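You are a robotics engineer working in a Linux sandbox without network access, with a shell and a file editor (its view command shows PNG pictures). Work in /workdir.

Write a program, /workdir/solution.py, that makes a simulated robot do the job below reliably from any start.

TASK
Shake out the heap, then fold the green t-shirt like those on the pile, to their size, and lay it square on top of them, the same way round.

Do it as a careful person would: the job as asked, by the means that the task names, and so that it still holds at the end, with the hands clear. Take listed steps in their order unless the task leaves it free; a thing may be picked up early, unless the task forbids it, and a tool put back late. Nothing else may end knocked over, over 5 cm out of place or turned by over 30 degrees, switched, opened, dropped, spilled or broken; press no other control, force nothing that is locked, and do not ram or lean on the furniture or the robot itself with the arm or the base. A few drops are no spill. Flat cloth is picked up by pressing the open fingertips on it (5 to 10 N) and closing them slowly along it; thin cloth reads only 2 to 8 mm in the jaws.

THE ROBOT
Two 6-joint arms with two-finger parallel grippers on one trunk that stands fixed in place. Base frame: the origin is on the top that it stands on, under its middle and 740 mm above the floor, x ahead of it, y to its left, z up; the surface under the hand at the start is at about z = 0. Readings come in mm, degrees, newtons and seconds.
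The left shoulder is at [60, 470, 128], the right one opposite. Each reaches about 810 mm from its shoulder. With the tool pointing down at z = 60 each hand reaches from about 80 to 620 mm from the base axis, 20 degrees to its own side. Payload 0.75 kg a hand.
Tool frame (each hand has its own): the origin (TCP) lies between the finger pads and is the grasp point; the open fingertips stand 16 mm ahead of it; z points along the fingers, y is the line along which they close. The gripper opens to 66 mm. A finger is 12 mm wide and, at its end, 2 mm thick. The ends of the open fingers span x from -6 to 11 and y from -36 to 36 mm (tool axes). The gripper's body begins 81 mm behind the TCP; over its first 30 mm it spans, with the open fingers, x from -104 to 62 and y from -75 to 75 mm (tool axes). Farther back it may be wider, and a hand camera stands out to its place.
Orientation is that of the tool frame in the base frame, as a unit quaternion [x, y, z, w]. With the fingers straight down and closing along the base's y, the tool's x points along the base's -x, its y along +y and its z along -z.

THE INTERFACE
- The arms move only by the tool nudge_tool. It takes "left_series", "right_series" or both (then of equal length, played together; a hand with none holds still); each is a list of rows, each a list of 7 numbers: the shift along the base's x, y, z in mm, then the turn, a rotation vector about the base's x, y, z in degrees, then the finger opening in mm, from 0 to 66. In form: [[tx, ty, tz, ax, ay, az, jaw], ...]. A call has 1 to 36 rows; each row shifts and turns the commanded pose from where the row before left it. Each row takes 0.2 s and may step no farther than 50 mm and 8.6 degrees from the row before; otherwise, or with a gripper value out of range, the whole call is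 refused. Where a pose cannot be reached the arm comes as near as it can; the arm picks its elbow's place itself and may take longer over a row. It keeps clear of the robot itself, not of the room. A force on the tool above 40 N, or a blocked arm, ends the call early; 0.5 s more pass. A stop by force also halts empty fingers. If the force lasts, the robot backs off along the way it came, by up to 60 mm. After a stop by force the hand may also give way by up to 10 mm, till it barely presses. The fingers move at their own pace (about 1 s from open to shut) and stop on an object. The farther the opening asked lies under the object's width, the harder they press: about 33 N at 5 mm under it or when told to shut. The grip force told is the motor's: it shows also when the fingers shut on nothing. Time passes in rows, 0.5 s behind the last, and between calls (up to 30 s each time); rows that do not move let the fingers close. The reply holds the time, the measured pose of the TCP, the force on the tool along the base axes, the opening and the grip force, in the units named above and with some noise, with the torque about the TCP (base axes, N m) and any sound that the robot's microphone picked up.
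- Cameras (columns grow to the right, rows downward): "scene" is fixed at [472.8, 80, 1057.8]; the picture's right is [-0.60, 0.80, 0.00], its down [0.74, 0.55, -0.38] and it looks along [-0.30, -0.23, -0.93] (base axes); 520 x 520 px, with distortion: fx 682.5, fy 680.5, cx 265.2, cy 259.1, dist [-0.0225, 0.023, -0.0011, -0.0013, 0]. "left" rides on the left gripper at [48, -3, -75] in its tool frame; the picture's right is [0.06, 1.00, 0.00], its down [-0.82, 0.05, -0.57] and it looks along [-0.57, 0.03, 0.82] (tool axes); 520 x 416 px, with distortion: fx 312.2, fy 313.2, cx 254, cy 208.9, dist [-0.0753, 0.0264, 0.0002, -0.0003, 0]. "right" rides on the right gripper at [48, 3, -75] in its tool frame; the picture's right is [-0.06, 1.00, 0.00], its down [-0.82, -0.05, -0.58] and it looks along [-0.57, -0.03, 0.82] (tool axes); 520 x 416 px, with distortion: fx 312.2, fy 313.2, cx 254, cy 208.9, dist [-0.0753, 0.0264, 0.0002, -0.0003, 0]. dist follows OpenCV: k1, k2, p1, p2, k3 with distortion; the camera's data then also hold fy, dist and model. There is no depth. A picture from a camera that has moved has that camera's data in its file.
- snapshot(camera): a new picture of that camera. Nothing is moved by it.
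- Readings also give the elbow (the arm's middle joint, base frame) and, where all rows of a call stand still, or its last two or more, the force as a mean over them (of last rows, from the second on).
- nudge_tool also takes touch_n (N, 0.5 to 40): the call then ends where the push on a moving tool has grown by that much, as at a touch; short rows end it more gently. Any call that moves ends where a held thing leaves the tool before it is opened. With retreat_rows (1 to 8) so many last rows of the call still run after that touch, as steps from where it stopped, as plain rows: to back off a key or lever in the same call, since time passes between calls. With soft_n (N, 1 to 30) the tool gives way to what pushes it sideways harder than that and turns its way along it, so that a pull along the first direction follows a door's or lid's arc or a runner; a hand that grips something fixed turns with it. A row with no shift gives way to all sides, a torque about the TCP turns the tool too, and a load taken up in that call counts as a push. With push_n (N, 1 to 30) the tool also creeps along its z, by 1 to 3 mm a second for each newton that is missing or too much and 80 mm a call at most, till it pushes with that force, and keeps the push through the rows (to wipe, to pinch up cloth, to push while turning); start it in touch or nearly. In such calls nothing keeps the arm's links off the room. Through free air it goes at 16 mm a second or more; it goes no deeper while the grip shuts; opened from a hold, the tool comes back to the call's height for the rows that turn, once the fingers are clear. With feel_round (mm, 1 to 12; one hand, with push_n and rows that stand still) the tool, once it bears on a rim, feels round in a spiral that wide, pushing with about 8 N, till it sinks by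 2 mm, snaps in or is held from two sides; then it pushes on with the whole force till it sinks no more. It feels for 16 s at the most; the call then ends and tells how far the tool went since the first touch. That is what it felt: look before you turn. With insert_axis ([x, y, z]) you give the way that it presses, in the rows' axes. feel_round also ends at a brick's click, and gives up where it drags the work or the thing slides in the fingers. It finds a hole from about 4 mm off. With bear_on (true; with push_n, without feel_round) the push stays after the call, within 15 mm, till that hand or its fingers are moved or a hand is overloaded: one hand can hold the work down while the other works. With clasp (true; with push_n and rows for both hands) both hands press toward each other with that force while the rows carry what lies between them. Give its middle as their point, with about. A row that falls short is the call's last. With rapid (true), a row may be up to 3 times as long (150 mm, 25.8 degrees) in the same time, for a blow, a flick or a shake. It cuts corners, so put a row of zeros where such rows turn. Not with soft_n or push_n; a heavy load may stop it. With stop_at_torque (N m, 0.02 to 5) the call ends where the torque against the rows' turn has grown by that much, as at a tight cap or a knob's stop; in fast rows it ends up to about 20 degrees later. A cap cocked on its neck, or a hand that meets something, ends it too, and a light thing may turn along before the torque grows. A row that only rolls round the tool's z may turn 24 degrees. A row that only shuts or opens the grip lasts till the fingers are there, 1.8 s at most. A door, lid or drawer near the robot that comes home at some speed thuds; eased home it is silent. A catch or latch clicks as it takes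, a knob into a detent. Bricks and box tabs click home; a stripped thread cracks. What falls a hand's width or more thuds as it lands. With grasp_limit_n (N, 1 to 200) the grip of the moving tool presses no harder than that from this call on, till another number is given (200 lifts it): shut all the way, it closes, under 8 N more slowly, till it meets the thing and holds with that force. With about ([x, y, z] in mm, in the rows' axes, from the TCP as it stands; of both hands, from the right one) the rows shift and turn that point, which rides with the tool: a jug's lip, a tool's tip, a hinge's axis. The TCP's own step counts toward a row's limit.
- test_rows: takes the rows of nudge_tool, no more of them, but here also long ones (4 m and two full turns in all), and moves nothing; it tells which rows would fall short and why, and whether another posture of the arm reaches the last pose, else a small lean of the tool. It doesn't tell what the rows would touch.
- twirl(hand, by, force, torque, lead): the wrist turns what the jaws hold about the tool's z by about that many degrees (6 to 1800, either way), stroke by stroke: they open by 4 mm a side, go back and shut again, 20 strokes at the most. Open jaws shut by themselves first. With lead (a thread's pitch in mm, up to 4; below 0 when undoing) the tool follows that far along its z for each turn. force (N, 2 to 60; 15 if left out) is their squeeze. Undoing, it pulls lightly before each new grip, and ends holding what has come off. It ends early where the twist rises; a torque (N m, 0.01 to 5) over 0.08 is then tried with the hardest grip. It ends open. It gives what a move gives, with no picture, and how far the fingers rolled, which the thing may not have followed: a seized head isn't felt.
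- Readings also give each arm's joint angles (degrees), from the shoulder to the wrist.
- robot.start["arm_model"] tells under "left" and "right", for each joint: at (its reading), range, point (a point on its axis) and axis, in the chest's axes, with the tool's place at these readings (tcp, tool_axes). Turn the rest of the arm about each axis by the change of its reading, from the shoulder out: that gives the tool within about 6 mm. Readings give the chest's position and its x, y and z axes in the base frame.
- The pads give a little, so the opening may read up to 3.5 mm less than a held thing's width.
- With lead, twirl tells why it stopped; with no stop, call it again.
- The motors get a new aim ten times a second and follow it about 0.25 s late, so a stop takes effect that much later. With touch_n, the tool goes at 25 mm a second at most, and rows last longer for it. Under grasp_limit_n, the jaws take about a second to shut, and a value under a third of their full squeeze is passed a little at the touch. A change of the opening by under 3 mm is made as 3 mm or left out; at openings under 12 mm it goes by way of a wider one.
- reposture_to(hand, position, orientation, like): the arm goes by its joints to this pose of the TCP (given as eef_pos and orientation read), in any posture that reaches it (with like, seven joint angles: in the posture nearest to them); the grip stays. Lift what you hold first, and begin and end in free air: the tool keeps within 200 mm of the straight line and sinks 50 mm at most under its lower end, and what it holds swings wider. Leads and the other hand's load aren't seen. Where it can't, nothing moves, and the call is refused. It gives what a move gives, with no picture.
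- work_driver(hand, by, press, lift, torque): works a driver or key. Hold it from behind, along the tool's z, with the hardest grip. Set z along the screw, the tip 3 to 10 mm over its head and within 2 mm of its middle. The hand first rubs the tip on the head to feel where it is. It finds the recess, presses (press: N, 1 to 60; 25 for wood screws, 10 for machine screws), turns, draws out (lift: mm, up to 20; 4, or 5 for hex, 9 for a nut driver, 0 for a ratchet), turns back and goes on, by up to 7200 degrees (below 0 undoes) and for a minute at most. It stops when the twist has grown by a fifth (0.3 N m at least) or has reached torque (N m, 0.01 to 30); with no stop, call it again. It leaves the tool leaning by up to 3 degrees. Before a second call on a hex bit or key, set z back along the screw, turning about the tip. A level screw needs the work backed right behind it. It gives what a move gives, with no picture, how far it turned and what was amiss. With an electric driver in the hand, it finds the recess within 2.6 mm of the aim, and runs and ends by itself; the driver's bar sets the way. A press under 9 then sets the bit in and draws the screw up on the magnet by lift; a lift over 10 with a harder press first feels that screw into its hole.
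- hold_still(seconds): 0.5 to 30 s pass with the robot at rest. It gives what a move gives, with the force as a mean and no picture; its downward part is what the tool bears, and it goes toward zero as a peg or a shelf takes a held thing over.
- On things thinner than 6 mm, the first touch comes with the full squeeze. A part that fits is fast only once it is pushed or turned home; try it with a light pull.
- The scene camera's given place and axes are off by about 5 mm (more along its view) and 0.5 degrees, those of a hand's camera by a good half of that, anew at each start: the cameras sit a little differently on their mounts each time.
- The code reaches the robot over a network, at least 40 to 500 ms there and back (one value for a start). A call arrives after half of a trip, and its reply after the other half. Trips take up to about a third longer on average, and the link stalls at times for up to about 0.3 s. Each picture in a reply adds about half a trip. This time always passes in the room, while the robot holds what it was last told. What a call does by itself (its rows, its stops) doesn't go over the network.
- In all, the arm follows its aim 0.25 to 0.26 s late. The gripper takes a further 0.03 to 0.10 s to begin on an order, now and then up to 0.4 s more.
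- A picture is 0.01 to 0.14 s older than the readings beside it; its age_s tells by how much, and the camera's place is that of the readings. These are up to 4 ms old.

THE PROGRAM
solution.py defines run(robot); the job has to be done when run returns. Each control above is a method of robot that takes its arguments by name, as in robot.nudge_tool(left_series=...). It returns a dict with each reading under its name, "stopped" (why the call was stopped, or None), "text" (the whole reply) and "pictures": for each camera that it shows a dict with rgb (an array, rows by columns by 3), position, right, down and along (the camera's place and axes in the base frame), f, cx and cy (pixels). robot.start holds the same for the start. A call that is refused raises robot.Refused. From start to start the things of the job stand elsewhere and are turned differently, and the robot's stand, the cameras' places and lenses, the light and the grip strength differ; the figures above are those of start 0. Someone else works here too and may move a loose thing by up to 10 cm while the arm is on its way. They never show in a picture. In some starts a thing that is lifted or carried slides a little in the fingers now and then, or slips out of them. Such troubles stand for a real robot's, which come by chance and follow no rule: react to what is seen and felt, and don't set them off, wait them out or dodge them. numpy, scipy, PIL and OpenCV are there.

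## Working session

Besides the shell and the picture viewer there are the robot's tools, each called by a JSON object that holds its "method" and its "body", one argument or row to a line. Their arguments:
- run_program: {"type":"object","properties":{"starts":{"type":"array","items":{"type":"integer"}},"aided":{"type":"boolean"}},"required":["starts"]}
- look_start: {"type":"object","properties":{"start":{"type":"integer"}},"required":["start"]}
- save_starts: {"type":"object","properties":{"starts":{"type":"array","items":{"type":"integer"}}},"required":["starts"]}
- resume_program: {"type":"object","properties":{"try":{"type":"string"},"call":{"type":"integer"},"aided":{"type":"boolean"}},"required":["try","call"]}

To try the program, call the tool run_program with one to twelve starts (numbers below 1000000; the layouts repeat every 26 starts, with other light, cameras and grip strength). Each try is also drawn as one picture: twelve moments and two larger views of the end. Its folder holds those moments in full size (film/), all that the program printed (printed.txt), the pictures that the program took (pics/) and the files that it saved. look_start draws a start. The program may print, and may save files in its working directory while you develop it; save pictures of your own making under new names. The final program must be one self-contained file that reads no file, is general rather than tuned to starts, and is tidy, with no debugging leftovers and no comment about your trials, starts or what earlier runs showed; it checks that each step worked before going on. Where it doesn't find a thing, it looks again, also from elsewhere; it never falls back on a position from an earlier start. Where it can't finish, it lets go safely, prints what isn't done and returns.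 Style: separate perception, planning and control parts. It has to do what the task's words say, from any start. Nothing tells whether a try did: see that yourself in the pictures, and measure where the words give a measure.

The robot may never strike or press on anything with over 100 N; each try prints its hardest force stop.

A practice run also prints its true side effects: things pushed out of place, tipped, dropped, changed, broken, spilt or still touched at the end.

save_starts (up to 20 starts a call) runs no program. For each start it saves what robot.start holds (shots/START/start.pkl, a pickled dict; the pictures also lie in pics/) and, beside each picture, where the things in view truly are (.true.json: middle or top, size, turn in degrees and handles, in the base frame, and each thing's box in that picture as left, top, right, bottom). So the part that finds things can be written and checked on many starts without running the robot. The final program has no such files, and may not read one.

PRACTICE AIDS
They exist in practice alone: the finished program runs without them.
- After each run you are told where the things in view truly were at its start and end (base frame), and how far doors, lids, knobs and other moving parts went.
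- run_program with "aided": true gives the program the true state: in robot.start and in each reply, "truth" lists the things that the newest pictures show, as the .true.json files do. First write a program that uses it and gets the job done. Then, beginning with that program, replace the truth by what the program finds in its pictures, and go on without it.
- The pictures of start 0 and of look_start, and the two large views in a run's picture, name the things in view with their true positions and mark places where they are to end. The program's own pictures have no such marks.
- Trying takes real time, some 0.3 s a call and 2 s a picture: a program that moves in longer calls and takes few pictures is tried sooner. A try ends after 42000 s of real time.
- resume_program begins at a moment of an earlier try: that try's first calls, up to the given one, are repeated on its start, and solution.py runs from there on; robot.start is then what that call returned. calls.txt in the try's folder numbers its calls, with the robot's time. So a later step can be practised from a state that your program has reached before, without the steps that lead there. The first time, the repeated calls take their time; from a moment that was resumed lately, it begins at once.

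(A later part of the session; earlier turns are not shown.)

```bash
cd /workdir; cat src/e_task.py
```

```text
# ----------------------------------------------------------------------------- looking

def ring(centre, radius, height):
    return at(centre + np.vstack([share * radius * direction(np.arange(0, 360, 22.5)) for share in (1, 0.6)]), height)


@dataclass
class Sighting:
    """The top of the pile as one hand saw it from above."""

    hand: str
    pose: np.ndarray
    top: Cloth
    box: Box


class Eyes:
    """Finds the pile and the shirt, moving a hand's camera where the scene camera does not suffice."""

    LOOKOUTS = [(300, 270), (300, -270), (130, 250), (130, -250), (300, 0)]

    def __init__(self, hands, planner):
        self.hands, self.planner = hands, planner
        self.offsets = {hand: [] for hand in HANDS}
        self.sighting = None

    def from_above(self, points):
        """Brings a hand's camera over these points; returns that hand."""
        views = {hand: self.planner.viewpoint(hand, points) for hand in HANDS}
        for hand in sorted((hand for hand in HANDS if views[hand][0] < FORBIDDEN), key=lambda hand: views[hand][0]):
            with suppress(Setback):
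                self.hands.rest(**{hand: views[hand][1]})
                return hand
        raise Setback("no hand can look there")

    def likely_piles(self):
        """Places where the pile may be: where it was last, then wherever green cloth with a print shows."""
        def pictures():
            self.hands.rest()
            yield from map(self.hands.camera, ("scene",) + HANDS)
            for place in self.LOOKOUTS:
                yield self.hands.camera(self.from_above(ring(np.array(place), 130, PILE_TOP)))

        if self.planner.pile is not None:
            yield at(self.planner.pile.grid(30), PILE_TOP)
        for camera in pictures():
            for cloth in printed_things(camera, PILE_TOP):
                yield ring(cloth.centre, 130, PILE_TOP)

    def sight_pile(self, points):
        """The best of a few looks at the pile from above these points; None if it is not there."""
        best, fewest = None, 300
        for attempt in range(4):
            hand, middle = self.from_above(points), points.mean(0)[:2]
            found = printed_things(self.hands.camera(hand), PILE_TOP - 12)
            top = min(found, key=lambda cloth: norm(cloth.centre - middle), default=None)
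            if top is None:
                break
            points = ring(top.centre, 140, PILE_TOP)
            if top.star is not None:
                box = Box(top.outline, heading(top.upward()))
                faults = len(top.hidden) + 3 * max(0, norm(box.origin - middle) - 35)
                if faults < fewest and area(top.mask) > 0.75 * box.size.prod() and box.size.max() < 300:
                    best, fewest = Sighting(hand, self.hands.aim[hand], top, box), faults
                points = at(box.grid(20 + 10 * attempt), PILE_TOP)
            if fewest < 20:
                break
        return best

    def star_under(self, hand, place):
        """Where a hand finds the star on the pile from close above this place; None if it cannot."""
        for _ in range(3):
            cost, pose = self.planner.hover(hand, at(place, PILE_TOP))
            if cost >= FORBIDDEN:
                break
            self.hands.rest(**{hand: pose})
            view = TopView(self.hands.camera(hand), PILE_TOP)
            expected, place = place, find_star(view, view.seen & (norm(MAP_POINTS - place) < 90))
            if place is None or norm(place - expected) < 20:
                return place
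        return None

    def find_pile(self):
        """The pile's box. As every camera is a little off, it is placed by the mean of those that see its print."""
        for sighting in filter(None, map(self.sight_pile, self.likely_piles())):
            box, stars, turn = sighting.box, [], 0
            self.planner.pile = box
            for hand in HANDS[::1 if box.origin[1] > 0 else -1]:
                with suppress(Setback):
                    star = self.star_under(hand, stars[0] if stars else sighting.top.star)
                    stars += [] if star is None else [star]
            self.hands.rest()
            for top in printed_things(self.hands.camera("scene"), PILE_TOP):
                if top.star is not None and norm(top.star - sighting.top.star) < 70:
                    stars.append(top.star)
                    whole = Box(top.outline, box.angle)
                    if len(top.hidden) < 100 and abs(whole.size - box.size).max() < 20:
                        turn = 0.8 * (whole.angle - box.angle)
            if stars:
                self.sighting = sighting
                return box.moved(np.sum(stars - sighting.top.star, axis=0) / (len(stars) + 0.3), turn)
        raise GiveUp("the pile was not found")

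    def top_of_pile(self):
        """What lies on the pile now, seen from where the bare pile was last seen."""
        hand, box = self.sighting.hand, self.sighting.box
        self.hands.rest(**{hand: self.sighting.pose})
        view = TopView(self.hands.camera(hand), PILE_TOP + 15)
        found = [Cloth(view, green) for green in regions(view.green, 12000)]
        if not found:
            raise Setback("the pile is not where it was seen")
        return min(found, key=lambda cloth: norm(cloth.centre - box.origin))

    def table_view(self, camera, height):
        """A top view with the pile blanked out."""
        view, corners = TopView(camera, height), self.planner.pile.corners(PILE_MARGIN)
        eye, level = camera.position[:2], camera.position[2]
        shadow = np.vstack([corners, eye + (corners - eye) * (level - height) / (level - PILE_TOP)])
        blank = region_of(cv2.convexHull(shadow.astype(np.float32))[:, 0])
        view.green &= ~blank
        view.seen &= ~blank
        return view

    def find_shirt(self, height):
        """The shirt as it lies on the table; None if it is not there."""
        self.hands.rest()
        view, pile = self.table_view(self.hands.camera("scene"), height), self.planner.pile
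        for extra_looks, place in enumerate(self.LOOKOUTS[::-1] + [None]):
            found = regions(view.green, 9000)
            if found:
                shirt = Cloth(view, found[0])
                hidden = shirt.hidden[(abs(pile.local(shirt.hidden)) > pile.size / 2 + 22).any(1)]
                if len(hidden) < 40 or extra_looks >= 3:
                    return shirt
                place = hidden[np.argmin(norm(hidden - hidden.mean(0)))]
            if place is None:
                return None
            with suppress(Setback):
                hand = self.from_above(ring(np.array(place), 110, height))
                camera = self.hands.camera(hand)
                register(camera, self.hands.pose(hand)[:3], view, place)
                view.fill_from(self.table_view(camera, height))

    def usual_offset(self, hand):
        """Where the scene camera has things, less where this hand has found them so far."""
        return np.median(self.offsets[hand][-3:], axis=0) if self.offsets[hand] else np.zeros(2)

    def offset(self, hand, view, focus):
        """Where the view has the cloth under this hand, less where the hand finds it."""
        offset, agreement = local_offset(self.hands.camera(hand), view, focus, self.usual_offset(hand))
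        if agreement > 0.55:
            self.offsets[hand].append(offset)
            return offset
        now = self.table_view(self.hands.camera("scene"), view.height)
        if area(now.green & view.seen & ~grow(view.green, 8)) > 600:
            raise Setback("the cloth is not where it was seen")
        return self.usual_offset(hand)


# ----------------------------------------------------------------------------- the job

ATTEMPTS, SPREAD_STEPS = 5, 30
LAY_HEIGHTS = -16, -30, 6, -22, -6  # changes to the spreading stroke, tried in turn until the collar lies open
TRIAL_SPAN, TRIAL_STRAIN, LOOSE_GRIPS = 260, 24, (12, 6, 3)
TUCK_STRIDES, STACK_STRIDES = (1, 1), (1, 2, 3, 3, 2, 1, 1, 1, 1)
DRIFT = -5.0, -4.0       # how far off its aim the shirt tends to come to lie on the pile
EASY_COST = 150          # above this, the pile is better slid nearer for the stacking
PUSH_JAW, GLIDE = 50, 1  # the opening for that, and the force on the table


def stages(ways, which):
    return {hand: way[which] for hand, way in ways.items()}


class Job:
    def __init__(self, robot):
        self.planner = Planner(robot.start)
        self.hands = Hands(robot, self.planner)
        self.eyes = Eyes(self.hands, self.planner)
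        self.lifted = False           # whether the shirt has left the heap that it was found in
        self.stacked = False          # whether it was last let go on the pile
        self.pile_home = None         # where the pile belongs and how it looked there, while it is slid aside
        self.drift = np.array(DRIFT)  # how far off its aim the shirt comes to lie on the pile

    @property
    def pile_side(self):
        return int(np.sign(self.planner.pile.origin[1]))

    @property
    def pile_hand(self):
        return HANDS[self.pile_side < 0]

    def room(self, x):
        """How far the table is free toward the pile's side, at this distance ahead."""
        points = self.planner.pile.grid(count=25)
        return np.min(self.pile_side * points[:, 1] + np.maximum(abs(points[:, 0] - x) - 70, 0))

    def cheapest(self, alternatives, lowest=FORBIDDEN):
        best = None
        for holds in alternatives:
            if sum(hold.price for hold in holds.values()) < lowest:
                cost, ways = self.planner.carry(holds)
                if cost < lowest:
                    lowest, best = cost, (ways, holds)
        if best is None:
            raise Setback("the shirt lies out of reach")
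        return best

    def take(self, view, alternatives, anchored=False):
        """Pinches the cloth by the cheapest of some holds; returns the hands' poses from there on.

        The ways follow the cloth as the hands find it; anchored ones keep their planned ends.
        """
        ways, holds = self.cheapest(alternatives)
        self.hands.rest(**stages(ways, 0))
        self.hands.move({hand: shifted(way[1], -self.eyes.usual_offset(hand)) for hand, way in ways.items()})
        for hand, way in ways.items() if view else ():
            share = np.clip(np.linspace(1.5, -1.5, len(way)), 0, 1)[:, None] if anchored else 1
            way[:, :2] -= share * self.eyes.offset(hand, view, way[1, :2])
        self.hands.pinch(stages(ways, 2), holds)
        self.lifted, self.stacked = True, False
        for hand, way in ways.items():
            way[:, 2] += 0.8 * np.clip(self.hands.pose(hand)[2] - way[2, 2] - 1, -10, 10)
        return stages(ways, slice(3, None))

    def put(self, ways, strides=()):
        """Carries the cloth to the end of the ways and lets go; the last legs are steered, each in so many strides."""
        self.hands.carry(stages(ways, slice(-2 - len(strides))))
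        for leg, count in enumerate(strides, -3 - len(strides)):
            for share in np.arange(1, count + 1) / count:
                self.hands.steer({hand: blend(way[leg], way[leg + 1], share) for hand, way in ways.items()})
        self.hands.let_go({hand: way[-2:] + self.hands.aim[hand] - way[-3] for hand, way in ways.items()})

    def shake_and_put(self, ways, count, shakes):
        """Carries the cloth up, shakes it, and lays it down along so many last points of its track."""
        self.hands.carry(stages(ways, slice(-count - 2)), step=44)
        self.hands.shake(shakes)
        self.put(stages(ways, slice(-count - 2, None)))

    def hang(self, shirt, grips, goal, hang):
        ways = self.take(shirt.view, plan_hang(grips, goal, hang), anchored=True)
        self.shake_and_put(ways, len(hang.way), hang.shakes)

    # Shaking out

    def lanes(self, hand, grip):
        """Ways for one hand to lay the shirt out across the table, away from the pile."""
        x, side = 260, self.pile_side
        return [plan_drag(hand, replace(grip, price=grip.price + (540 - start - end) / 2),
                          np.array([x, side * start]), np.array([x, -side * end]))
                for end in (410, 220, 150) for start in (min(130, self.room(x) - 50), 40)]

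    def drag_out(self, view, grips):
        alternatives = [lane for grip in grips for hand in HANDS for lane in self.lanes(hand, grip)]
        alternatives.sort(key=lambda holds: sum(hold.price for hold in holds.values()))
        self.shake_and_put(self.take(view, alternatives, anchored=True), len(DRAG_WAY) - 1, 2)

    def drag_by_corner(self, shirt):
        """Lays the shirt out by a corner that sticks out, best one on the pile's side, where the last drag began."""
        def merit(tip):
            return norm(tip[0] - shirt.centre) + 60 * tip[1] + 0.3 * self.pile_side * tip[0][1]

        tips = sorted(shirt.tips() + [(point, 0) for point in shirt.diagonal()], key=merit, reverse=True)
        grips = [replace(tip_grip(shirt, tip[0]), price=merit(tips[0]) - merit(tip)) for tip in tips[:6]]
        self.drag_out(shirt.view, grips)

    def hang_by_corners(self, shirt, corners, hang=None):
        """Lays the shirt out from two corners, with what lay underneath on top; returns a frame on their line."""
        left, right = sorted(corners, key=lambda point: -point[1])
        hang = hang or line_hang(np.clip(norm(left - right) + 30, 200, DIAGONAL - 10))
        bulk_ahead = Frame(right, heading(left - right)).local(shirt.centre)[1] < -40
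        x = 430 if bulk_ahead else np.interp(hang.span, (280, 450), (135, 170))
        y = self.pile_side * min(-40, self.room(x) - hang.span / 2 - 45, self.room(280) - 240)
        goal = Frame((x, y), 0 if bulk_ahead else 180)
        self.hang(shirt, [tip_grip(shirt, tip, 25) for tip in (left, right)], goal, hang)
        return goal

    def hang_by_sleeves(self, shirt, tips, upward, higher):
        """Shakes the shirt by its sleeves and lays it down face up, with a stroke back that draws out its collar."""
        collar_ahead = wrap(heading(tips[0] - tips[1]) - heading(upward)) > 0
        x = 275 if collar_ahead else 225
        goal = Frame((x, self.pile_side * np.clip(self.room(x) - 262, -120, -60)), 0 if collar_ahead else 180)
        self.hang(shirt, [tip_grip(shirt, tip) for tip in tips], goal, spread_hang(higher))

    def take_off_pile(self):
        """Draws the shirt off the pile, by a pinch toward where it juts out over that."""
        pile, box, bare = self.planner.pile, self.eyes.sighting.box, self.eyes.sighting.top.view
        top = self.eyes.top_of_pile()
        added = top.mask & top.view.green & bare.seen & ~grow(bare.green, 4)
        if area(added) < 1500 and not self.stacked:
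            raise GiveUp("the shirt was not found")
        place = pile.world(np.clip(box.local(MAP_POINTS[added].mean(0)), -60, 60)) if added.any() else pile.origin
        self.drag_out(None, [Hold(at([place], PILE_TOP + 5), pile.angle, unit(pile.origin - place))])

    def untangle(self):
        """Steps that bring out both sleeves, face up, from any tangle; each is sent the shirt as it then lies.

        Laid out from its diagonal, the shirt is a triangle with a sleeve at its apex. If one end of
        that line was a bunch instead of a corner, the other end and the apex are the hem's corners.
        """
        shirt = yield
        while True:
            for _ in range(4):
                if shirt.length() < DIAGONAL - 45:
                    self.drag_by_corner(shirt)
                    shirt = yield
            line = self.hang_by_corners(shirt, shirt.diagonal())
            shirt = yield
            if shirt.star is None and shirt.lies_open():
                line = self.hang_by_corners(shirt, shirt.triangle(line)[1:])
                shirt = yield
            apex, near, far = shirt.triangle(line)
            hem_ends = [end for end in (near, far) if abs(norm(end - apex) - HEM_WIDTH + 10) < 40]
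            if shirt.star is not None or shirt.lies_open():
                length = np.clip(norm(far - apex) + 30, 200, 2 * SLEEVE_OUT + 5)
                self.hang_by_corners(shirt, (apex, far), line_hang(length))
            elif hem_ends:
                self.hang_by_corners(shirt, (apex, max(hem_ends, key=shirt.sharpness)), HEM_HANG)
            else:
                self.drag_by_corner(shirt)
            shirt = yield

    def spread(self):
        """Shakes the shirt out until it lies face up; returns it with frames on its hem and its chest."""
        lays, setbacks, untangling = 0, 0, None
        for _ in range(SPREAD_STEPS):
            shirt = self.eyes.find_shirt(4)
            sleeves = shirt and shirt.sleeves()
            try:
                if shirt is None:
                    self.take_off_pile()
                elif setbacks >= (2 if self.lifted else 3):
                    self.drag_by_corner(shirt)
                elif not self.lifted:
                    self.hang_by_sleeves(shirt, shirt.diagonal(), self.planner.pile.along, 0)
                elif ends := shirt.ends():
                    return shirt, *ends
                elif sleeves and lays < len(LAY_HEIGHTS):
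                    lays, untangling = lays + 1, None
                    self.hang_by_sleeves(shirt, *sleeves, LAY_HEIGHTS[lays - 1])
                else:
                    if untangling is None or shirt.tee():
                        lays, untangling = 0, self.untangle()
                        next(untangling)
                    untangling.send(shirt)
                setbacks = 0
            except Setback:
                setbacks, untangling = setbacks + 1, None
                self.recover()
        raise GiveUp("the shirt could not be spread out")

    def recover(self):
        """Lays out on the table whatever a hand still holds, and gets the hands clear."""
        holding = sorted(filter(self.hands.holds, HANDS), key=lambda hand: hand == self.pile_hand)
        if holding and self.hands.aim[holding[0]][2] > PILE_TOP:
            hand = holding[0]
            with suppress(Setback):
                self.hands.get_clear([other for other in HANDS if other != hand])
                ways = self.cheapest(self.lanes(hand, Hold(at([(260, 100 * SIDE[hand])], 150), 0, None)))[0]
                self.hands.rest(**stages(ways, -len(DRAG_WAY) - 2))
                self.shake_and_put(stages(ways, slice(-len(DRAG_WAY) - 2, None)), len(DRAG_WAY) - 1, 2)
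        self.hands.get_clear()

    # Folding

    def fold_first_side(self, shirt, hem, chest):
        """Folds one side under, and lays the shirt across the table with its collar to the right."""
        half = self.planner.pile.size[1] / 2
        shoulder = shirt.end(chest, -STAR_ASIDE - half - SHOULDER_SPARE, 1)
        shoulder -= max(chest.local(shoulder)[0] - SHOULDER_AHEAD, 0) * chest.along
        grips = [line_grip(shirt.end(hem, -half - HEM_SPARE, -1), hem.along, HEM_DEEPER),
                 line_grip(shoulder, -chest.along)]
        side = self.pile_side
        goal = Frame((255 - 20 * side - half, side * min(-95, self.room(260) - 240 + 12 * side)), 180)
        near, far = sorted((grip.track[0, :2] for grip in grips), key=lambda point: point[0])
        pull = max(TRIAL_SPAN - norm(far - near), 0) * unit(far - near)
        hang = line_hang(SIDE_LENGTH - HEM_DEEPER)
        grips = [led(grip, pull * (grip.track[0, 0] > near[0])) for grip in grips]
        ways = self.take(shirt.view, plan_hang(grips, goal, hang), anchored=True)
        self.trial_pull(stages(ways, 0))
        self.shake_and_put(ways, len(hang.way), hang.shakes)

    def trial_pull(self, poses):
        """Draws hem and shoulder apart; if the cloth resists, the shoulder's pinch has caught a layer underneath."""
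        pinches, slack = dict(self.hands.aim), self.hands.strain()
        self.hands.carry(poses)
        for force in LOOSE_GRIPS:
            if self.hands.strain() - slack > TRIAL_STRAIN:
                self.hands.loosen("right", force)
        if self.hands.strain() - slack > TRIAL_STRAIN:
            self.hands.move({hand: shifted(pose, 0.3 * (pinches[hand] - pose)[:2]) for hand, pose in poses.items()})
            self.hands.get_clear(["right"])
            raise Setback("the fingers caught a layer too many")

    def folded_so_far(self, height, least, most, fill):
        """The shirt, if it lies straight across the table, face up and with a width between these."""
        shirt = self.eyes.find_shirt(height)
        if shirt is not None and shirt.star is not None and area(shirt.print) > 1800 and shirt.upward()[1] < -0.8:
            edge = shirt.long_edge(-90, -1)
            length, width = np.ptp(edge.local(shirt.outline), axis=0)
            if 385 < length < 465 and least < width < most and area(shirt.mask) > fill * length * width:
                return shirt, edge
        raise Setback("a side did not fold straight")

    def fold_second_side(self):
        """Tucks the other side under, along a line that weighs the shirt's middle against the strip's width."""
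        shirt, edge = self.folded_so_far(6, 270, 365, 0.68)
        corner = edge.local(shirt.extreme(unit(edge.across - 1.3 * edge.along)))[1]
        collar = shirt.collar(edge.angle)
        neck = edge.local(collar.origin)[1] if collar else edge.local(shirt.star)[1] - STAR_ASIDE

        def grip(middle, spare, way, deeper):
            half = self.planner.pile.size[1] / 2 + spare
            line = 0.7 * (middle + half) + 0.3 * 2 * half + TUCK_SPARE
            return line_grip(shirt.end(edge, line, way), -way * edge.along, deeper)

        grips = [grip(corner - HEM_WIDTH / 2, HEM_SPARE, -1, TUCK_DEEPER), grip(neck, SHOULDER_SPARE, 1, 0)]
        self.put(self.take(shirt.view, plan_tuck(grips, edge.across)), TUCK_STRIDES)

    # Stacking

    def touching_pile(self, plan):
        """The pile hand's poses for a plan that is meant to touch the pile; the hand goes to hover over its start."""
        hand, pile, self.planner.pile = self.pile_hand, self.planner.pile, None
        try:
            way = self.cheapest(plan)[0][hand]
        finally:
            self.planner.pile = pile
        self.hands.rest(**{hand: way[0]})
        self.hands.move({hand: way[1]})
        return way[2:]

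    def push_pile(self, distance, turn):
        hand, pile = self.pile_hand, self.planner.pile
        way = self.touching_pile(plan_push(hand, pile, distance, turn))
        self.hands.touch({hand: way[0]}, {hand: PUSH_JAW})
        self.pile_home = self.pile_home or (pile, self.eyes.sighting)
        self.hands.move({hand: way[:-2] + self.hands.aim[hand] - way[0]}, step=7, push_n=GLIDE)
        self.planner.pile = slid(pile, distance, turn)
        self.hands.ease([hand])
        self.hands.move({hand: np.vstack([way[-2:], shifted(way[-1], (0, 0, 50))])})

    def push_needed(self, fold):
        """How the pile has to slide and turn for the hand from the other side to reach over it."""
        pile = self.planner.pile
        way = -self.pile_side * np.sign(pile.across[1])
        most = np.clip(way * wrap(pile.angle - 180 * (pile.along[0] < 0)) + 14, 0, 28)
        limits = (EASY_COST, FORBIDDEN) if pile.corners()[:, 0].min() > 120 else (FORBIDDEN,)
        try:
            for limit, distance in itertools.product(limits, [0, *range(30, 166, 15)]):
                turn = -way * min(0.3 * distance, most)
                self.planner.pile = slid(pile, way * max(distance - 22, 0), turn)
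                if limit == FORBIDDEN or self.room(280) > 105:
                    with suppress(Setback):
                        self.cheapest(plan_stacking(*fold, self.planner.pile.moved(-self.drift)), limit)
                        return way * distance, turn
        finally:
            self.planner.pile = pile
        self.drift[:] = DRIFT
        raise Setback("the pile is out of reach")

    def stack(self):
        for _ in range(4):
            self.planner.pile = pile = self.eyes.find_pile()
            strip = self.folded_so_far(10, pile.size[1] - 25, pile.size[1] + 40, 0.82)[0]
            fold = cross_fold(strip, pile)
            distance, turn = self.push_needed(fold)
            if not distance:
                plan = plan_stacking(*fold, pile.moved(-self.drift))
                self.put(self.take(strip.view, plan, anchored=True), STACK_STRIDES)
                self.stacked = True
                return
            self.push_pile(distance, turn)
        raise GiveUp("the pile could not be brought within reach")

    def check_pile(self):
        fit = Fit(self.eyes.top_of_pile(), self.eyes.sighting.box)
        self.drift += fit.shift @ self.planner.pile.axes
        if not fit.square:
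            raise Setback("the shirt does not lie neatly on the pile")

    def restore_pile(self):
        """Slides the pile back to where it was found, and checks that from where it was seen then."""
        if self.pile_home is None:
            return
        home, self.eyes.sighting = self.pile_home
        for _ in range(3):
            pile = self.planner.pile
            self.push_pile(pile.local(home.origin)[1], wrap(home.angle - pile.angle))
            astray = Box(self.eyes.top_of_pile().outline, 0).origin - self.eyes.sighting.box.origin
            self.planner.pile = home.moved(astray)
            if abs(astray @ home.across) < 32:
                return
        raise GiveUp("the pile is not back in its place")

    def do(self):
        self.hands.get_clear()
        self.planner.pile = self.eyes.find_pile()
        for _ in range(ATTEMPTS):
            try:
                self.fold_first_side(*self.spread())
                self.fold_second_side()
                self.stack()
                return self.check_pile()
            except Setback as setback:
                print("Starting over:", setback)
                self.recover()
        raise GiveUp("the shirt does not lie neatly folded on the pile")


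def run(robot):
    job = Job(robot)
    for step in (job.do, job.hands.get_clear, job.restore_pile, job.hands.get_clear, job.hands.rest):
        try:
            step()
        except (GiveUp, Setback, robot.Refused) as reason:
            print("Not done:", reason)
```

```bash
cd /workdir; cat src/a_base.py src/b_see.py
```

```text
"""Shakes out a t-shirt, folds it like those on the pile and lays it on top of them.

The heap is lifted by its sleeves, shaken and laid down face up. One side after the other is folded
under, to the width of the pile. The strip is then lifted by its cross fold and laid on the pile
with the hem end underneath. Each result is looked at; after a setback the shirt is shaken out anew.

Lengths are in mm and angles in degrees, in the robot's base frame.
"""
import copy
import itertools
import re
from contextlib import suppress
from dataclasses import dataclass, replace
from functools import cache

import cv2
import numpy as np
from scipy.ndimage import map_coordinates
from scipy.optimize import least_squares
from scipy.spatial.transform import Rotation

HANDS = ("left", "right")
SIDE = {"left": 1, "right": -1}

# The flat shirt, measured from the star on its print, which sits a little to the left of its middle.
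STAR_ASIDE, COLLAR_AHEAD, COLLAR_ASIDE, SHOULDER_AHEAD, SLEEVE_OUT = 10, 82, 54, 62, 232
HEM_WIDTH, BODY_WIDTH = 304, 310
SIDE_LENGTH = 404  # from the hem to a shoulder
DIAGONAL = 500     # from a corner of the hem to the opposite sleeve's tip
PRINT_ASIDE = 4    # of the whole print, to the left of the middle
PILE_TOP = 50.0


class Setback(Exception):
    """A step did not work; the job goes on from a new look."""


class GiveUp(Exception):
    """The job cannot be finished."""


# ----------------------------------------------------------------------------- geometry

def norm(v):
    return np.linalg.norm(v, axis=-1)


def unit(v):
    return np.asarray(v, float) / max(norm(v), 1e-9)


def direction(angle):
    return np.stack([np.cos(np.radians(angle)), np.sin(np.radians(angle))], -1)


def heading(v):
    return np.degrees(np.arctan2(v[1], v[0]))


def wrap(angle):
    return (angle + 180) % 360 - 180


def at(xy, z):
    """Points on the table's plan, given a height."""
    xy = np.asarray(xy, float)[..., :2]
    return np.concatenate([xy, np.broadcast_to(z, xy.shape[:-1])[..., None]], -1)


class Frame:
    """Plane coordinates: along an axis, and to the left of it."""

    def __init__(self, origin, angle):
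        self.origin, self.angle = np.asarray(origin, float), float(angle)
        self.along, self.across = self.axes = direction(np.array([angle, angle + 90]))

    def world(self, local):
        return self.origin + np.asarray(local, float) @ self.axes

    def local(self, world):
        return (np.asarray(world, float) - self.origin) @ self.axes.T

    def moved(self, shift, turn=0.0):
        other = copy.copy(self)
        Frame.__init__(other, self.origin + shift, self.angle + turn)
        return other


class Box(Frame):
    """The smallest rectangle round some points; its axis is the one nearest to the given angle."""

    def __init__(self, points, angle):
        found = cv2.minAreaRect(np.asarray(points, np.float32))[2]
        super().__init__((0, 0), angle + (found - angle + 45) % 90 - 45)
        local = self.local(points)
        self.origin, self.size = self.world((local.min(0) + local.max(0)) / 2), np.ptp(local, axis=0)

    def corners(self, margin=0):
        return self.world(np.array([(1, 1), (-1, 1), (-1, -1), (1, -1)]) * (self.size / 2 + margin))

    def grid(self, margin=0, count=7):
        """Points spread evenly over the rectangle."""
        steps = np.linspace(-1, 1, count)
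        return self.world(np.array(list(itertools.product(steps, steps))) * (self.size / 2 + margin))

# ----------------------------------------------------------------------------- perception

CELL = 2.0
MAP_CORNER = np.array([-160.0, -560.0])
MAP_POINTS = MAP_CORNER + CELL * np.stack(np.meshgrid(np.arange(400), np.arange(560)), -1)


def disc(radius):
    size = 2 * int(round(radius / CELL)) + 1
    return cv2.getStructuringElement(cv2.MORPH_ELLIPSE, (size, size))


def grow(mask, radius):
    """Widens a map region, or shrinks it for a negative radius."""
    operation = cv2.dilate if radius > 0 else cv2.erode
    return operation(mask.astype(np.uint8), disc(abs(radius))) > 0


def area(mask):
    return mask.sum() * CELL ** 2


def regions(mask, least):
    """The connected parts of a map region that have at least this area, largest first."""
    _, labels, stats, _ = cv2.connectedComponentsWithStats(mask.astype(np.uint8))
    sizes = stats[1:, cv2.CC_STAT_AREA] * CELL ** 2
    return [labels == i + 1 for i in np.argsort(-sizes) if sizes[i] >= least]


def outline_of(mask):
    contours, _ = cv2.findContours(mask.astype(np.uint8), cv2.RETR_EXTERNAL, cv2.CHAIN_APPROX_NONE)
    return MAP_CORNER + CELL * max(contours, key=cv2.contourArea)[:, 0]


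def region_of(polygon):
    mask = np.zeros(MAP_POINTS.shape[:2], np.uint8)
    cv2.fillPoly(mask, [np.round((polygon - MAP_CORNER) / CELL).astype(np.int32)], 1)
    return mask > 0


def sample(layer, points):
    cells = (np.asarray(points, float).reshape(-1, 2) - MAP_CORNER) / CELL
    return map_coordinates(layer.astype(np.float32, copy=False), cells.T[::-1], order=1, mode="nearest")


def is_green(rgb):
    r, g, b = np.moveaxis(rgb.astype(np.float32), -1, 0)
    rest = (r + b) / 2
    return ((g - rest) > 0.11 * (g + rest + 15)) & (g > r)


def yellowness(rgb):
    r, g, b = np.moveaxis(rgb.astype(np.float32), -1, 0)
    return (np.minimum(r, g) - b) / (r + g + b + 30)


def warmth(rgb):
    r, _, b = np.moveaxis(rgb.astype(np.float32), -1, 0)
    return (r - b) / (r + b + 10)


def behind_fingers(u, v):
    """Whether the open fingers hide these normalised points of a hand camera's picture."""
    return (v > -0.29 + 0.28 * (abs(u) - 0.3)) & (abs(u) > 0.26 + 0.26 * (v + 0.25))


class Camera:
    """A picture and where it was taken from."""

    def __init__(self, picture, on_hand):
        self.rgb, self.on_hand = np.asarray(picture["rgb"]), on_hand
        self.position = np.array(picture["position"], float)
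        self.axes = np.array([picture[k] for k in ("right", "down", "along")], float)
        self.focal = np.array([picture["f"], picture.get("fy", picture["f"])], float)
        self.centre = np.array([picture["cx"], picture["cy"]], float)
        self.distortion = np.array(picture.get("dist", [0] * 5), float)

    def top_view(self, height):
        """The picture laid on the map at this height, and which cells it shows."""
        local = (at(MAP_POINTS, height) - self.position) @ self.axes.T
        depth = np.maximum(local[..., 2], 1e-3)
        u, v = np.clip(local[..., 0] / depth, -2, 2), np.clip(local[..., 1] / depth, -2, 2)
        k1, k2, p1, p2, k3 = self.distortion
        r2 = u * u + v * v
        gain = 1 + r2 * (k1 + r2 * (k2 + r2 * k3))
        bent = np.stack([u * gain + 2 * p1 * u * v + p2 * (r2 + 2 * u * u),
                         v * gain + 2 * p2 * u * v + p1 * (r2 + 2 * v * v)], -1)
        pixels = (self.centre + self.focal * bent).astype(np.float32)
        shown = ((pixels > 1) & (pixels < np.array(self.rgb.shape[1::-1]) - 2)).all(-1) & (r2 < 2)
        if self.on_hand:
            shown &= ~behind_fingers(u, v) & (norm(MAP_POINTS - self.position[:2]) < 2 * (self.position[2] - height))
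        return cv2.remap(self.rgb, pixels, None, cv2.INTER_LINEAR), shown

    def cloth_edge_rays(self):
        """Directions to points on the edges of green cloth."""
        green = is_green(cv2.GaussianBlur(self.rgb, (0, 0), 1.2)).astype(np.uint8)
        green = cv2.morphologyEx(green, cv2.MORPH_OPEN, np.ones((3, 3)))
        green = cv2.morphologyEx(green, cv2.MORPH_CLOSE, np.ones((9, 9)))
        contours, _ = cv2.findContours(green, cv2.RETR_LIST, cv2.CHAIN_APPROX_NONE)
        pixels = np.vstack([np.zeros((1, 2))] + [c[::3, 0] for c in contours if cv2.contourArea(c) > 1500])
        matrix = np.array([[self.focal[0], 0, self.centre[0]], [0, self.focal[1], self.centre[1]], [0, 0, 1]])
        flat = cv2.undistortPoints(pixels[:, None], matrix, self.distortion)[:, 0]
        inside = ((pixels > 5) & (pixels < np.array(self.rgb.shape[1::-1]) - 6)).all(-1)
        return at(flat[inside & ~behind_fingers(1.08 * flat[:, 0], flat[:, 1] + 0.02)], 1.0) @ self.axes


class TopView:
    """What pictures show of one level, on the map. The dark robot and wooden furniture hide parts of it."""

    def __init__(self, camera, height=2.0):
        self.height = height
        self.rgb, shown = camera.top_view(height)
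        self.green = grow(grow(is_green(self.rgb) & shown, -2), 2)
        light, warm = self.rgb.mean(-1), cv2.GaussianBlur(warmth(self.rgb), (0, 0), 2)
        bare = shown & ~self.green
        self.table_light = np.percentile(light[bare], 60) if bare.any() else 255.0
        dark = bare & (light < 0.42 * self.table_light)
        self.seen = shown & ~grow(grow(dark, -4), 6)
        if not camera.on_hand:
            wood = bare & ~dark & (warm > np.percentile(warm[self.seen & ~grow(self.green, 10)], 10) + 0.12)
            self.seen &= ~grow(grow(grow(wood, -14), 70), -44)
            for body in regions(grow(dark, -2), 2000):
                self.seen &= ~grow(region_of(outline_of(grow(grow(body, 30), -28))) & bare, 8)

    def fill_from(self, other):
        new = other.seen & ~grow(self.seen, -6)
        self.rgb[new], self.green[new] = other.rgb[new], other.green[new]
        self.seen |= new

    def edge_distance(self):
        """Distance to the edge of the green, negative inside."""
        inside = self.green.astype(np.uint8)
        distance = cv2.distanceTransform(1 - inside, cv2.DIST_L2, 5) - cv2.distanceTransform(inside, cv2.DIST_L2, 5)
        return cv2.GaussianBlur(np.clip(distance, -500, 500) * CELL, (0, 0), 1)


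def find_star(view, within):
    """The middle of the print's yellow star, if it shows in this region."""
    yellow = cv2.GaussianBlur(yellowness(view.rgb), (0, 0), 1.5) * within
    return MAP_POINTS[regions(yellow > 0.7 * yellow.max(), 0)[0]].mean(0) if yellow.max() > 0.1 else None


class Cloth:
    """One green thing in a top view: its region, outline and print."""

    def __init__(self, view, green):
        self.view = view
        closed = region_of(outline_of(grow(grow(green, 34), -34)))
        self.print = np.zeros_like(green)
        light = view.rgb.mean(-1)
        for gap in regions(closed & ~green & view.seen, 500):
            rim = grow(gap, 4) & ~gap
            if green[rim].mean() > 0.68 and np.percentile(light[gap], 60) > 0.9 * view.table_light:
                self.print |= gap
        self.star = find_star(view, grow(closed, -6) & grow(view.seen, 4))
        self.outline = outline_of(green | grow(self.print, 2))
        self.mask = region_of(self.outline)
        self.centre = MAP_POINTS[self.mask].mean(0)
        self.hidden = MAP_POINTS[grow(self.mask, 8) & ~self.mask & ~view.seen]

    def extreme(self, towards, near=None, within=np.inf):
        """The point of the outline that lies farthest in a direction, if need be near a place."""
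        points = self.outline
        if near is not None:
            distance = norm(points - near)
            points = points[distance <= max(within, distance.min() + 10)]
        reach = points @ towards
        return points[reach > reach.max() - 1.5].mean(0)

    def collar(self, angle):
        """A frame between the tips of the collar, if they show about this way from the print's star."""
        frame = Frame(self.star, angle)
        for _ in range(2):
            left, right = (self.extreme(frame.along, frame.world((COLLAR_AHEAD, side * COLLAR_ASIDE)), 38)
                           for side in (1, -1))
            middle = (left + right) / 2
            frame = Frame(self.star, heading(unit(middle - self.star) + direction(heading(left - right) - 90)))
        return Frame(middle, angle) if 85 < norm(left - right) < 128 and 52 < norm(middle - self.star) < 100 else None

    def end(self, frame, across, way):
        """Where a line beside the frame's axis leaves the cloth, ahead or behind."""
        local = frame.local(self.outline)
        miss = abs(local[:, 1] - across)
        return frame.world((way * (way * local[miss < miss.min() + 3, 0]).max(), across))

    def long_edge(self, angle, side):
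        """A frame on the line that touches this side of the cloth near both of its ends."""
        for _ in range(2):
            frame = Frame(self.centre, angle)
            along, across = frame.local(self.outline).T
            ends = [self.outline[np.argmax(np.where(zone, side * across, -np.inf))]
                    for zone in (along < along.min() + 110, along > along.max() - 130)]
            angle = heading(ends[1] - ends[0])
        return Frame(np.mean(ends, 0), angle)

    def inward(self, point, radius=36):
        """The direction from a point of the outline into the cloth."""
        nearby = MAP_POINTS[self.mask]
        return unit(nearby[norm(nearby - point) < radius].mean(0) - point)

    def sharpness(self, points):
        """How sharp a corner the outline has at these points: 0 where it is straight, 1 at a right angle."""
        kernel = disc(22).astype(np.float32)
        return (0.53 - sample(cv2.filter2D(self.mask.astype(np.float32), -1, kernel / kernel.sum()), points)) / 0.25

    def tips(self):
        """The corners of the outline and how sharp they are (0 to 1)."""
        sharpness, found = self.sharpness(self.outline), []
        for i in np.argsort(-sharpness):
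            if sharpness[i] > 0.24 and all(norm(self.outline[i] - p) > 30 for p, _ in found):
                found.append((self.outline[i], min(1.0, sharpness[i])))
        return found

    def diagonal(self):
        """The two sharp corners that lie farthest apart, the left one first; of a T, a sleeve and a hem corner."""
        if tee := self.tee():
            (left, _), hem = tee
            return left, max(hem.world([(0, HEM_WIDTH / 2), (0, -HEM_WIDTH / 2)]), key=lambda point: norm(point - left))
        tips = self.tips() + [(self.extreme(towards), 0) for towards in direction(np.array([90, -90]))]
        pair = max(itertools.combinations(tips, 2), key=lambda p: norm(p[0][0] - p[1][0]) + 40 * (p[0][1] + p[1][1]))
        return sorted((point for point, _ in pair), key=lambda point: -point[1])

    def length(self):
        return 2 * cv2.minEnclosingCircle(self.outline.astype(np.float32))[1]

    def lies_open(self):
        return area(self.mask) > 74000 and self.length() > DIAGONAL - 35

    def triangle(self, line):
        """The corner that lies farthest behind a line across the cloth, and the line's ends, the nearer one first."""
        apex = self.extreme(-line.along)
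        ends = [self.extreme(unit(way * line.across + line.along), line.world((0, 230 * way)), 120) for way in (1, -1)]
        return apex, *sorted(ends, key=lambda end: norm(end - apex))

    def upward(self):
        """The direction in which the print's tree points to its star."""
        printed = MAP_POINTS[grow(self.mask, -4) & ~self.view.green & (norm(MAP_POINTS - self.star) < 40)]
        return unit((self.star - printed).sum(0))

    def sleeve_tips(self):
        """Two corners that lie like the sleeves' tips on both sides of the star, the left one first; or None."""
        if self.star is None:
            return None
        tips = [point for point, _ in self.tips() if -90 < norm(point - self.star) - SLEEVE_OUT < 35]
        pairs = [(a, b) for a, b in itertools.combinations(tips, 2) if norm(a - b) > 402
                 and unit(a - self.star) @ unit(b - self.star) < -0.8 and abs(unit(a - b) @ self.upward()) < 0.5]
        pair = max(pairs, key=lambda p: norm(p[0] - p[1]), default=None)
        return pair and sorted(pair, key=lambda point: -point[1])

    def hem(self, chest):
        """A frame on the middle of the hem, if that lies open and straight behind a frame on the chest."""
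        left, right = (self.extreme(unit(side * chest.across - 1.3 * chest.along)) for side in (1, -1))
        hem = Frame((left + right) / 2, heading(left - right) - 90)
        ahead, aside = chest.local(hem.origin)
        fits = abs(norm(left - right) - HEM_WIDTH) < 35 and abs(aside) < 70 and ahead < -65
        return hem if fits and abs(hem.local(self.end(hem, 0, -1))[0]) < 25 else None

    def tee(self):
        """The sleeves' tips, the left one first, and a frame on the hem, if the outline is that of a T; or None."""
        if area(self.mask) < 56000:
            return None
        tips = sorted((point for point, _ in self.tips()), key=lambda point: -point[1])
        for left, right in sorted(itertools.combinations(tips, 2), key=lambda pair: -norm(pair[0] - pair[1])):
            for turn in (-90, 90) if abs(norm(left - right) - 2 * SLEEVE_OUT + 10) < 45 else ():
                chest = Frame((left + right) / 2, heading(left - right) + turn)
                hem = self.hem(chest)
                if hem and abs(wrap(hem.angle - chest.angle)) < 15 and abs(hem.local(chest.origin)[1]) < 35:
                    return (left, right), hem
        return None

    def sleeves(self):
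        """The sleeves' tips and the direction of the collar, if they are spread out and the print shows; or None."""
        if tips := self.sleeve_tips():
            return tips, self.upward()
        tee = self.tee()
        return (tee[0], tee[1].along) if tee and area(self.print) > 600 else None

    def ends(self):
        """Frames on the middle of the hem and on the star, if hem and collar lie open between the sleeves; or None."""
        tips = self.sleeve_tips()
        if tips is None:
            return None
        across = unit(tips[0] - tips[1])
        chest = Frame(self.star, heading(self.upward() - across * (across @ self.upward())))
        hem, collar = self.hem(chest), self.collar(chest.angle)
        if hem and collar:
            low, high = sorted(chest.local(self.end(chest, aside, 1))[0] for aside in (95, -95))
            if 26 < low < chest.local(collar.origin)[0] - 6 and high < 76:
                return hem, chest
        return None


def printed_things(camera, height):
    """The green things with a print on top that a picture shows."""
    view = TopView(camera, height)
    return [cloth for cloth in (Cloth(view, green) for green in regions(view.green, 8000)) if area(cloth.print) > 1800]


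class Fit:
    """How a folded shirt lies on the box of the bare pile, seen from above together with that."""

    def __init__(self, top, box):
        local, half = box.local(top.outline), box.size / 2 + 4
        sides = np.hstack([local, -local]).T
        jutting = np.maximum(sides.max(1).reshape(2, 2) - half, 0)
        self.poking = (sides.max(1) - np.percentile(sides, 90, axis=1)).max()
        self.folded = (top.star is not None and area(top.print) > 2500 and top.upward() @ box.along > 0.92
                       and area(top.mask) > 0.76 * Box(top.outline, 0).size.prod())
        self.square = (self.folded and norm(box.local(top.star) - (half[0] - COLLAR_AHEAD, 0)) < 36
                       and jutting.max() < 22 and jutting.sum(0).max() < 32 and self.poking < 17)
        self.shift = (jutting[0] - jutting[1]) * 0.4 if self.folded else np.zeros(2)


def local_offset(camera, view, focus, expected):
    """Where the view has the cloth's edges near the focus less where a hand camera has them, and how many agree."""
    rays = camera.cloth_edge_rays()
    rays = rays[rays[:, 2] < -0.5 * norm(rays)]
    points = (camera.position + rays * ((view.height - camera.position[2]) / rays[:, 2:]))[:, :2] + expected
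    points = points[sample(grow(view.seen, -4), points) > 0.5]
    distance = norm(points - focus)
    if np.count_nonzero(distance < 90) < 8:
        return expected, 0.0
    weight = np.exp(-((distance - distance.min()) / max(32, 1.2 * distance.min())) ** 2)
    weight /= weight.sum()
    shifts = np.array(list(itertools.product(np.arange(-39, 40, 1.5), repeat=2)))
    errors = abs(sample(view.edge_distance(), points + shifts[:, None]).reshape(len(shifts), -1))
    best = np.argmin(np.log1p((errors / 2.5) ** 2) @ weight + (norm(shifts) / 26) ** 2)
    return expected + shifts[best], (errors[best] < 5) @ weight


def register(camera, tip, view, focus):
    """Corrects a hand camera's pose so that the cloth's edges in its picture match the view.

    Returns where the fingertips are on the map less where they are read, and the share of the
    edges near the focus that agree.
    """
    rays = camera.cloth_edge_rays()
    rays = rays[rays[:, 2] < -0.45 * norm(rays)]
    distance, seen = view.edge_distance(), grow(view.seen, -8)

    def pose(change):
        turn = Rotation.from_rotvec(change[3:], degrees=True).as_matrix()
        return tip + change[:3] + turn @ (camera.position - tip), turn

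    def ground(change, rays):
        position, turn = pose(change)
        turned = rays @ turn.T
        return (position + turned * ((view.height - position[2]) / turned[:, 2:]))[:, :2]

    points = ground(np.zeros(6), rays)
    scope = max(170.0, camera.position[2])
    usable = (norm(points - focus) < scope) & (sample(seen, points) > 0.5)
    rays, points = rays[usable], points[usable]
    if len(rays) < 12:
        return None, 0.0
    weight = np.exp(-norm(points - focus) / (0.4 * scope)) + 0.05
    weight *= 60 / weight.sum()
    spread = np.array([14, 14, 5, 3.5, 3.5, 3.5])

    def misfit(change):
        error = sample(distance, ground(change, rays)) / 2.5
        return np.r_[np.sign(error) * np.sqrt(weight * np.log1p(error ** 2)), change / spread]

    shifts = np.array(list(itertools.product(range(-36, 37, 4), repeat=2)), float)
    errors = sample(distance, points + shifts[:, None]).reshape(len(shifts), -1)
    coarse = np.minimum(abs(errors), 14) @ weight + 0.04 * norm(shifts) ** 2
    starts = [np.zeros(6), np.r_[shifts[np.argmin(coarse)], 0, 0, 0, 0]]
    best = min((least_squares(misfit, s + 0.01, x_scale=spread, diff_step=None, max_nfev=40) for s in starts),
               key=lambda result: result.cost).x
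    agreement = (abs(sample(distance, ground(best, rays))) < 6) @ weight / weight.sum()
    camera.position, turn = pose(best)
    camera.axes = camera.axes @ turn.T
    return best[:3], agreement
```

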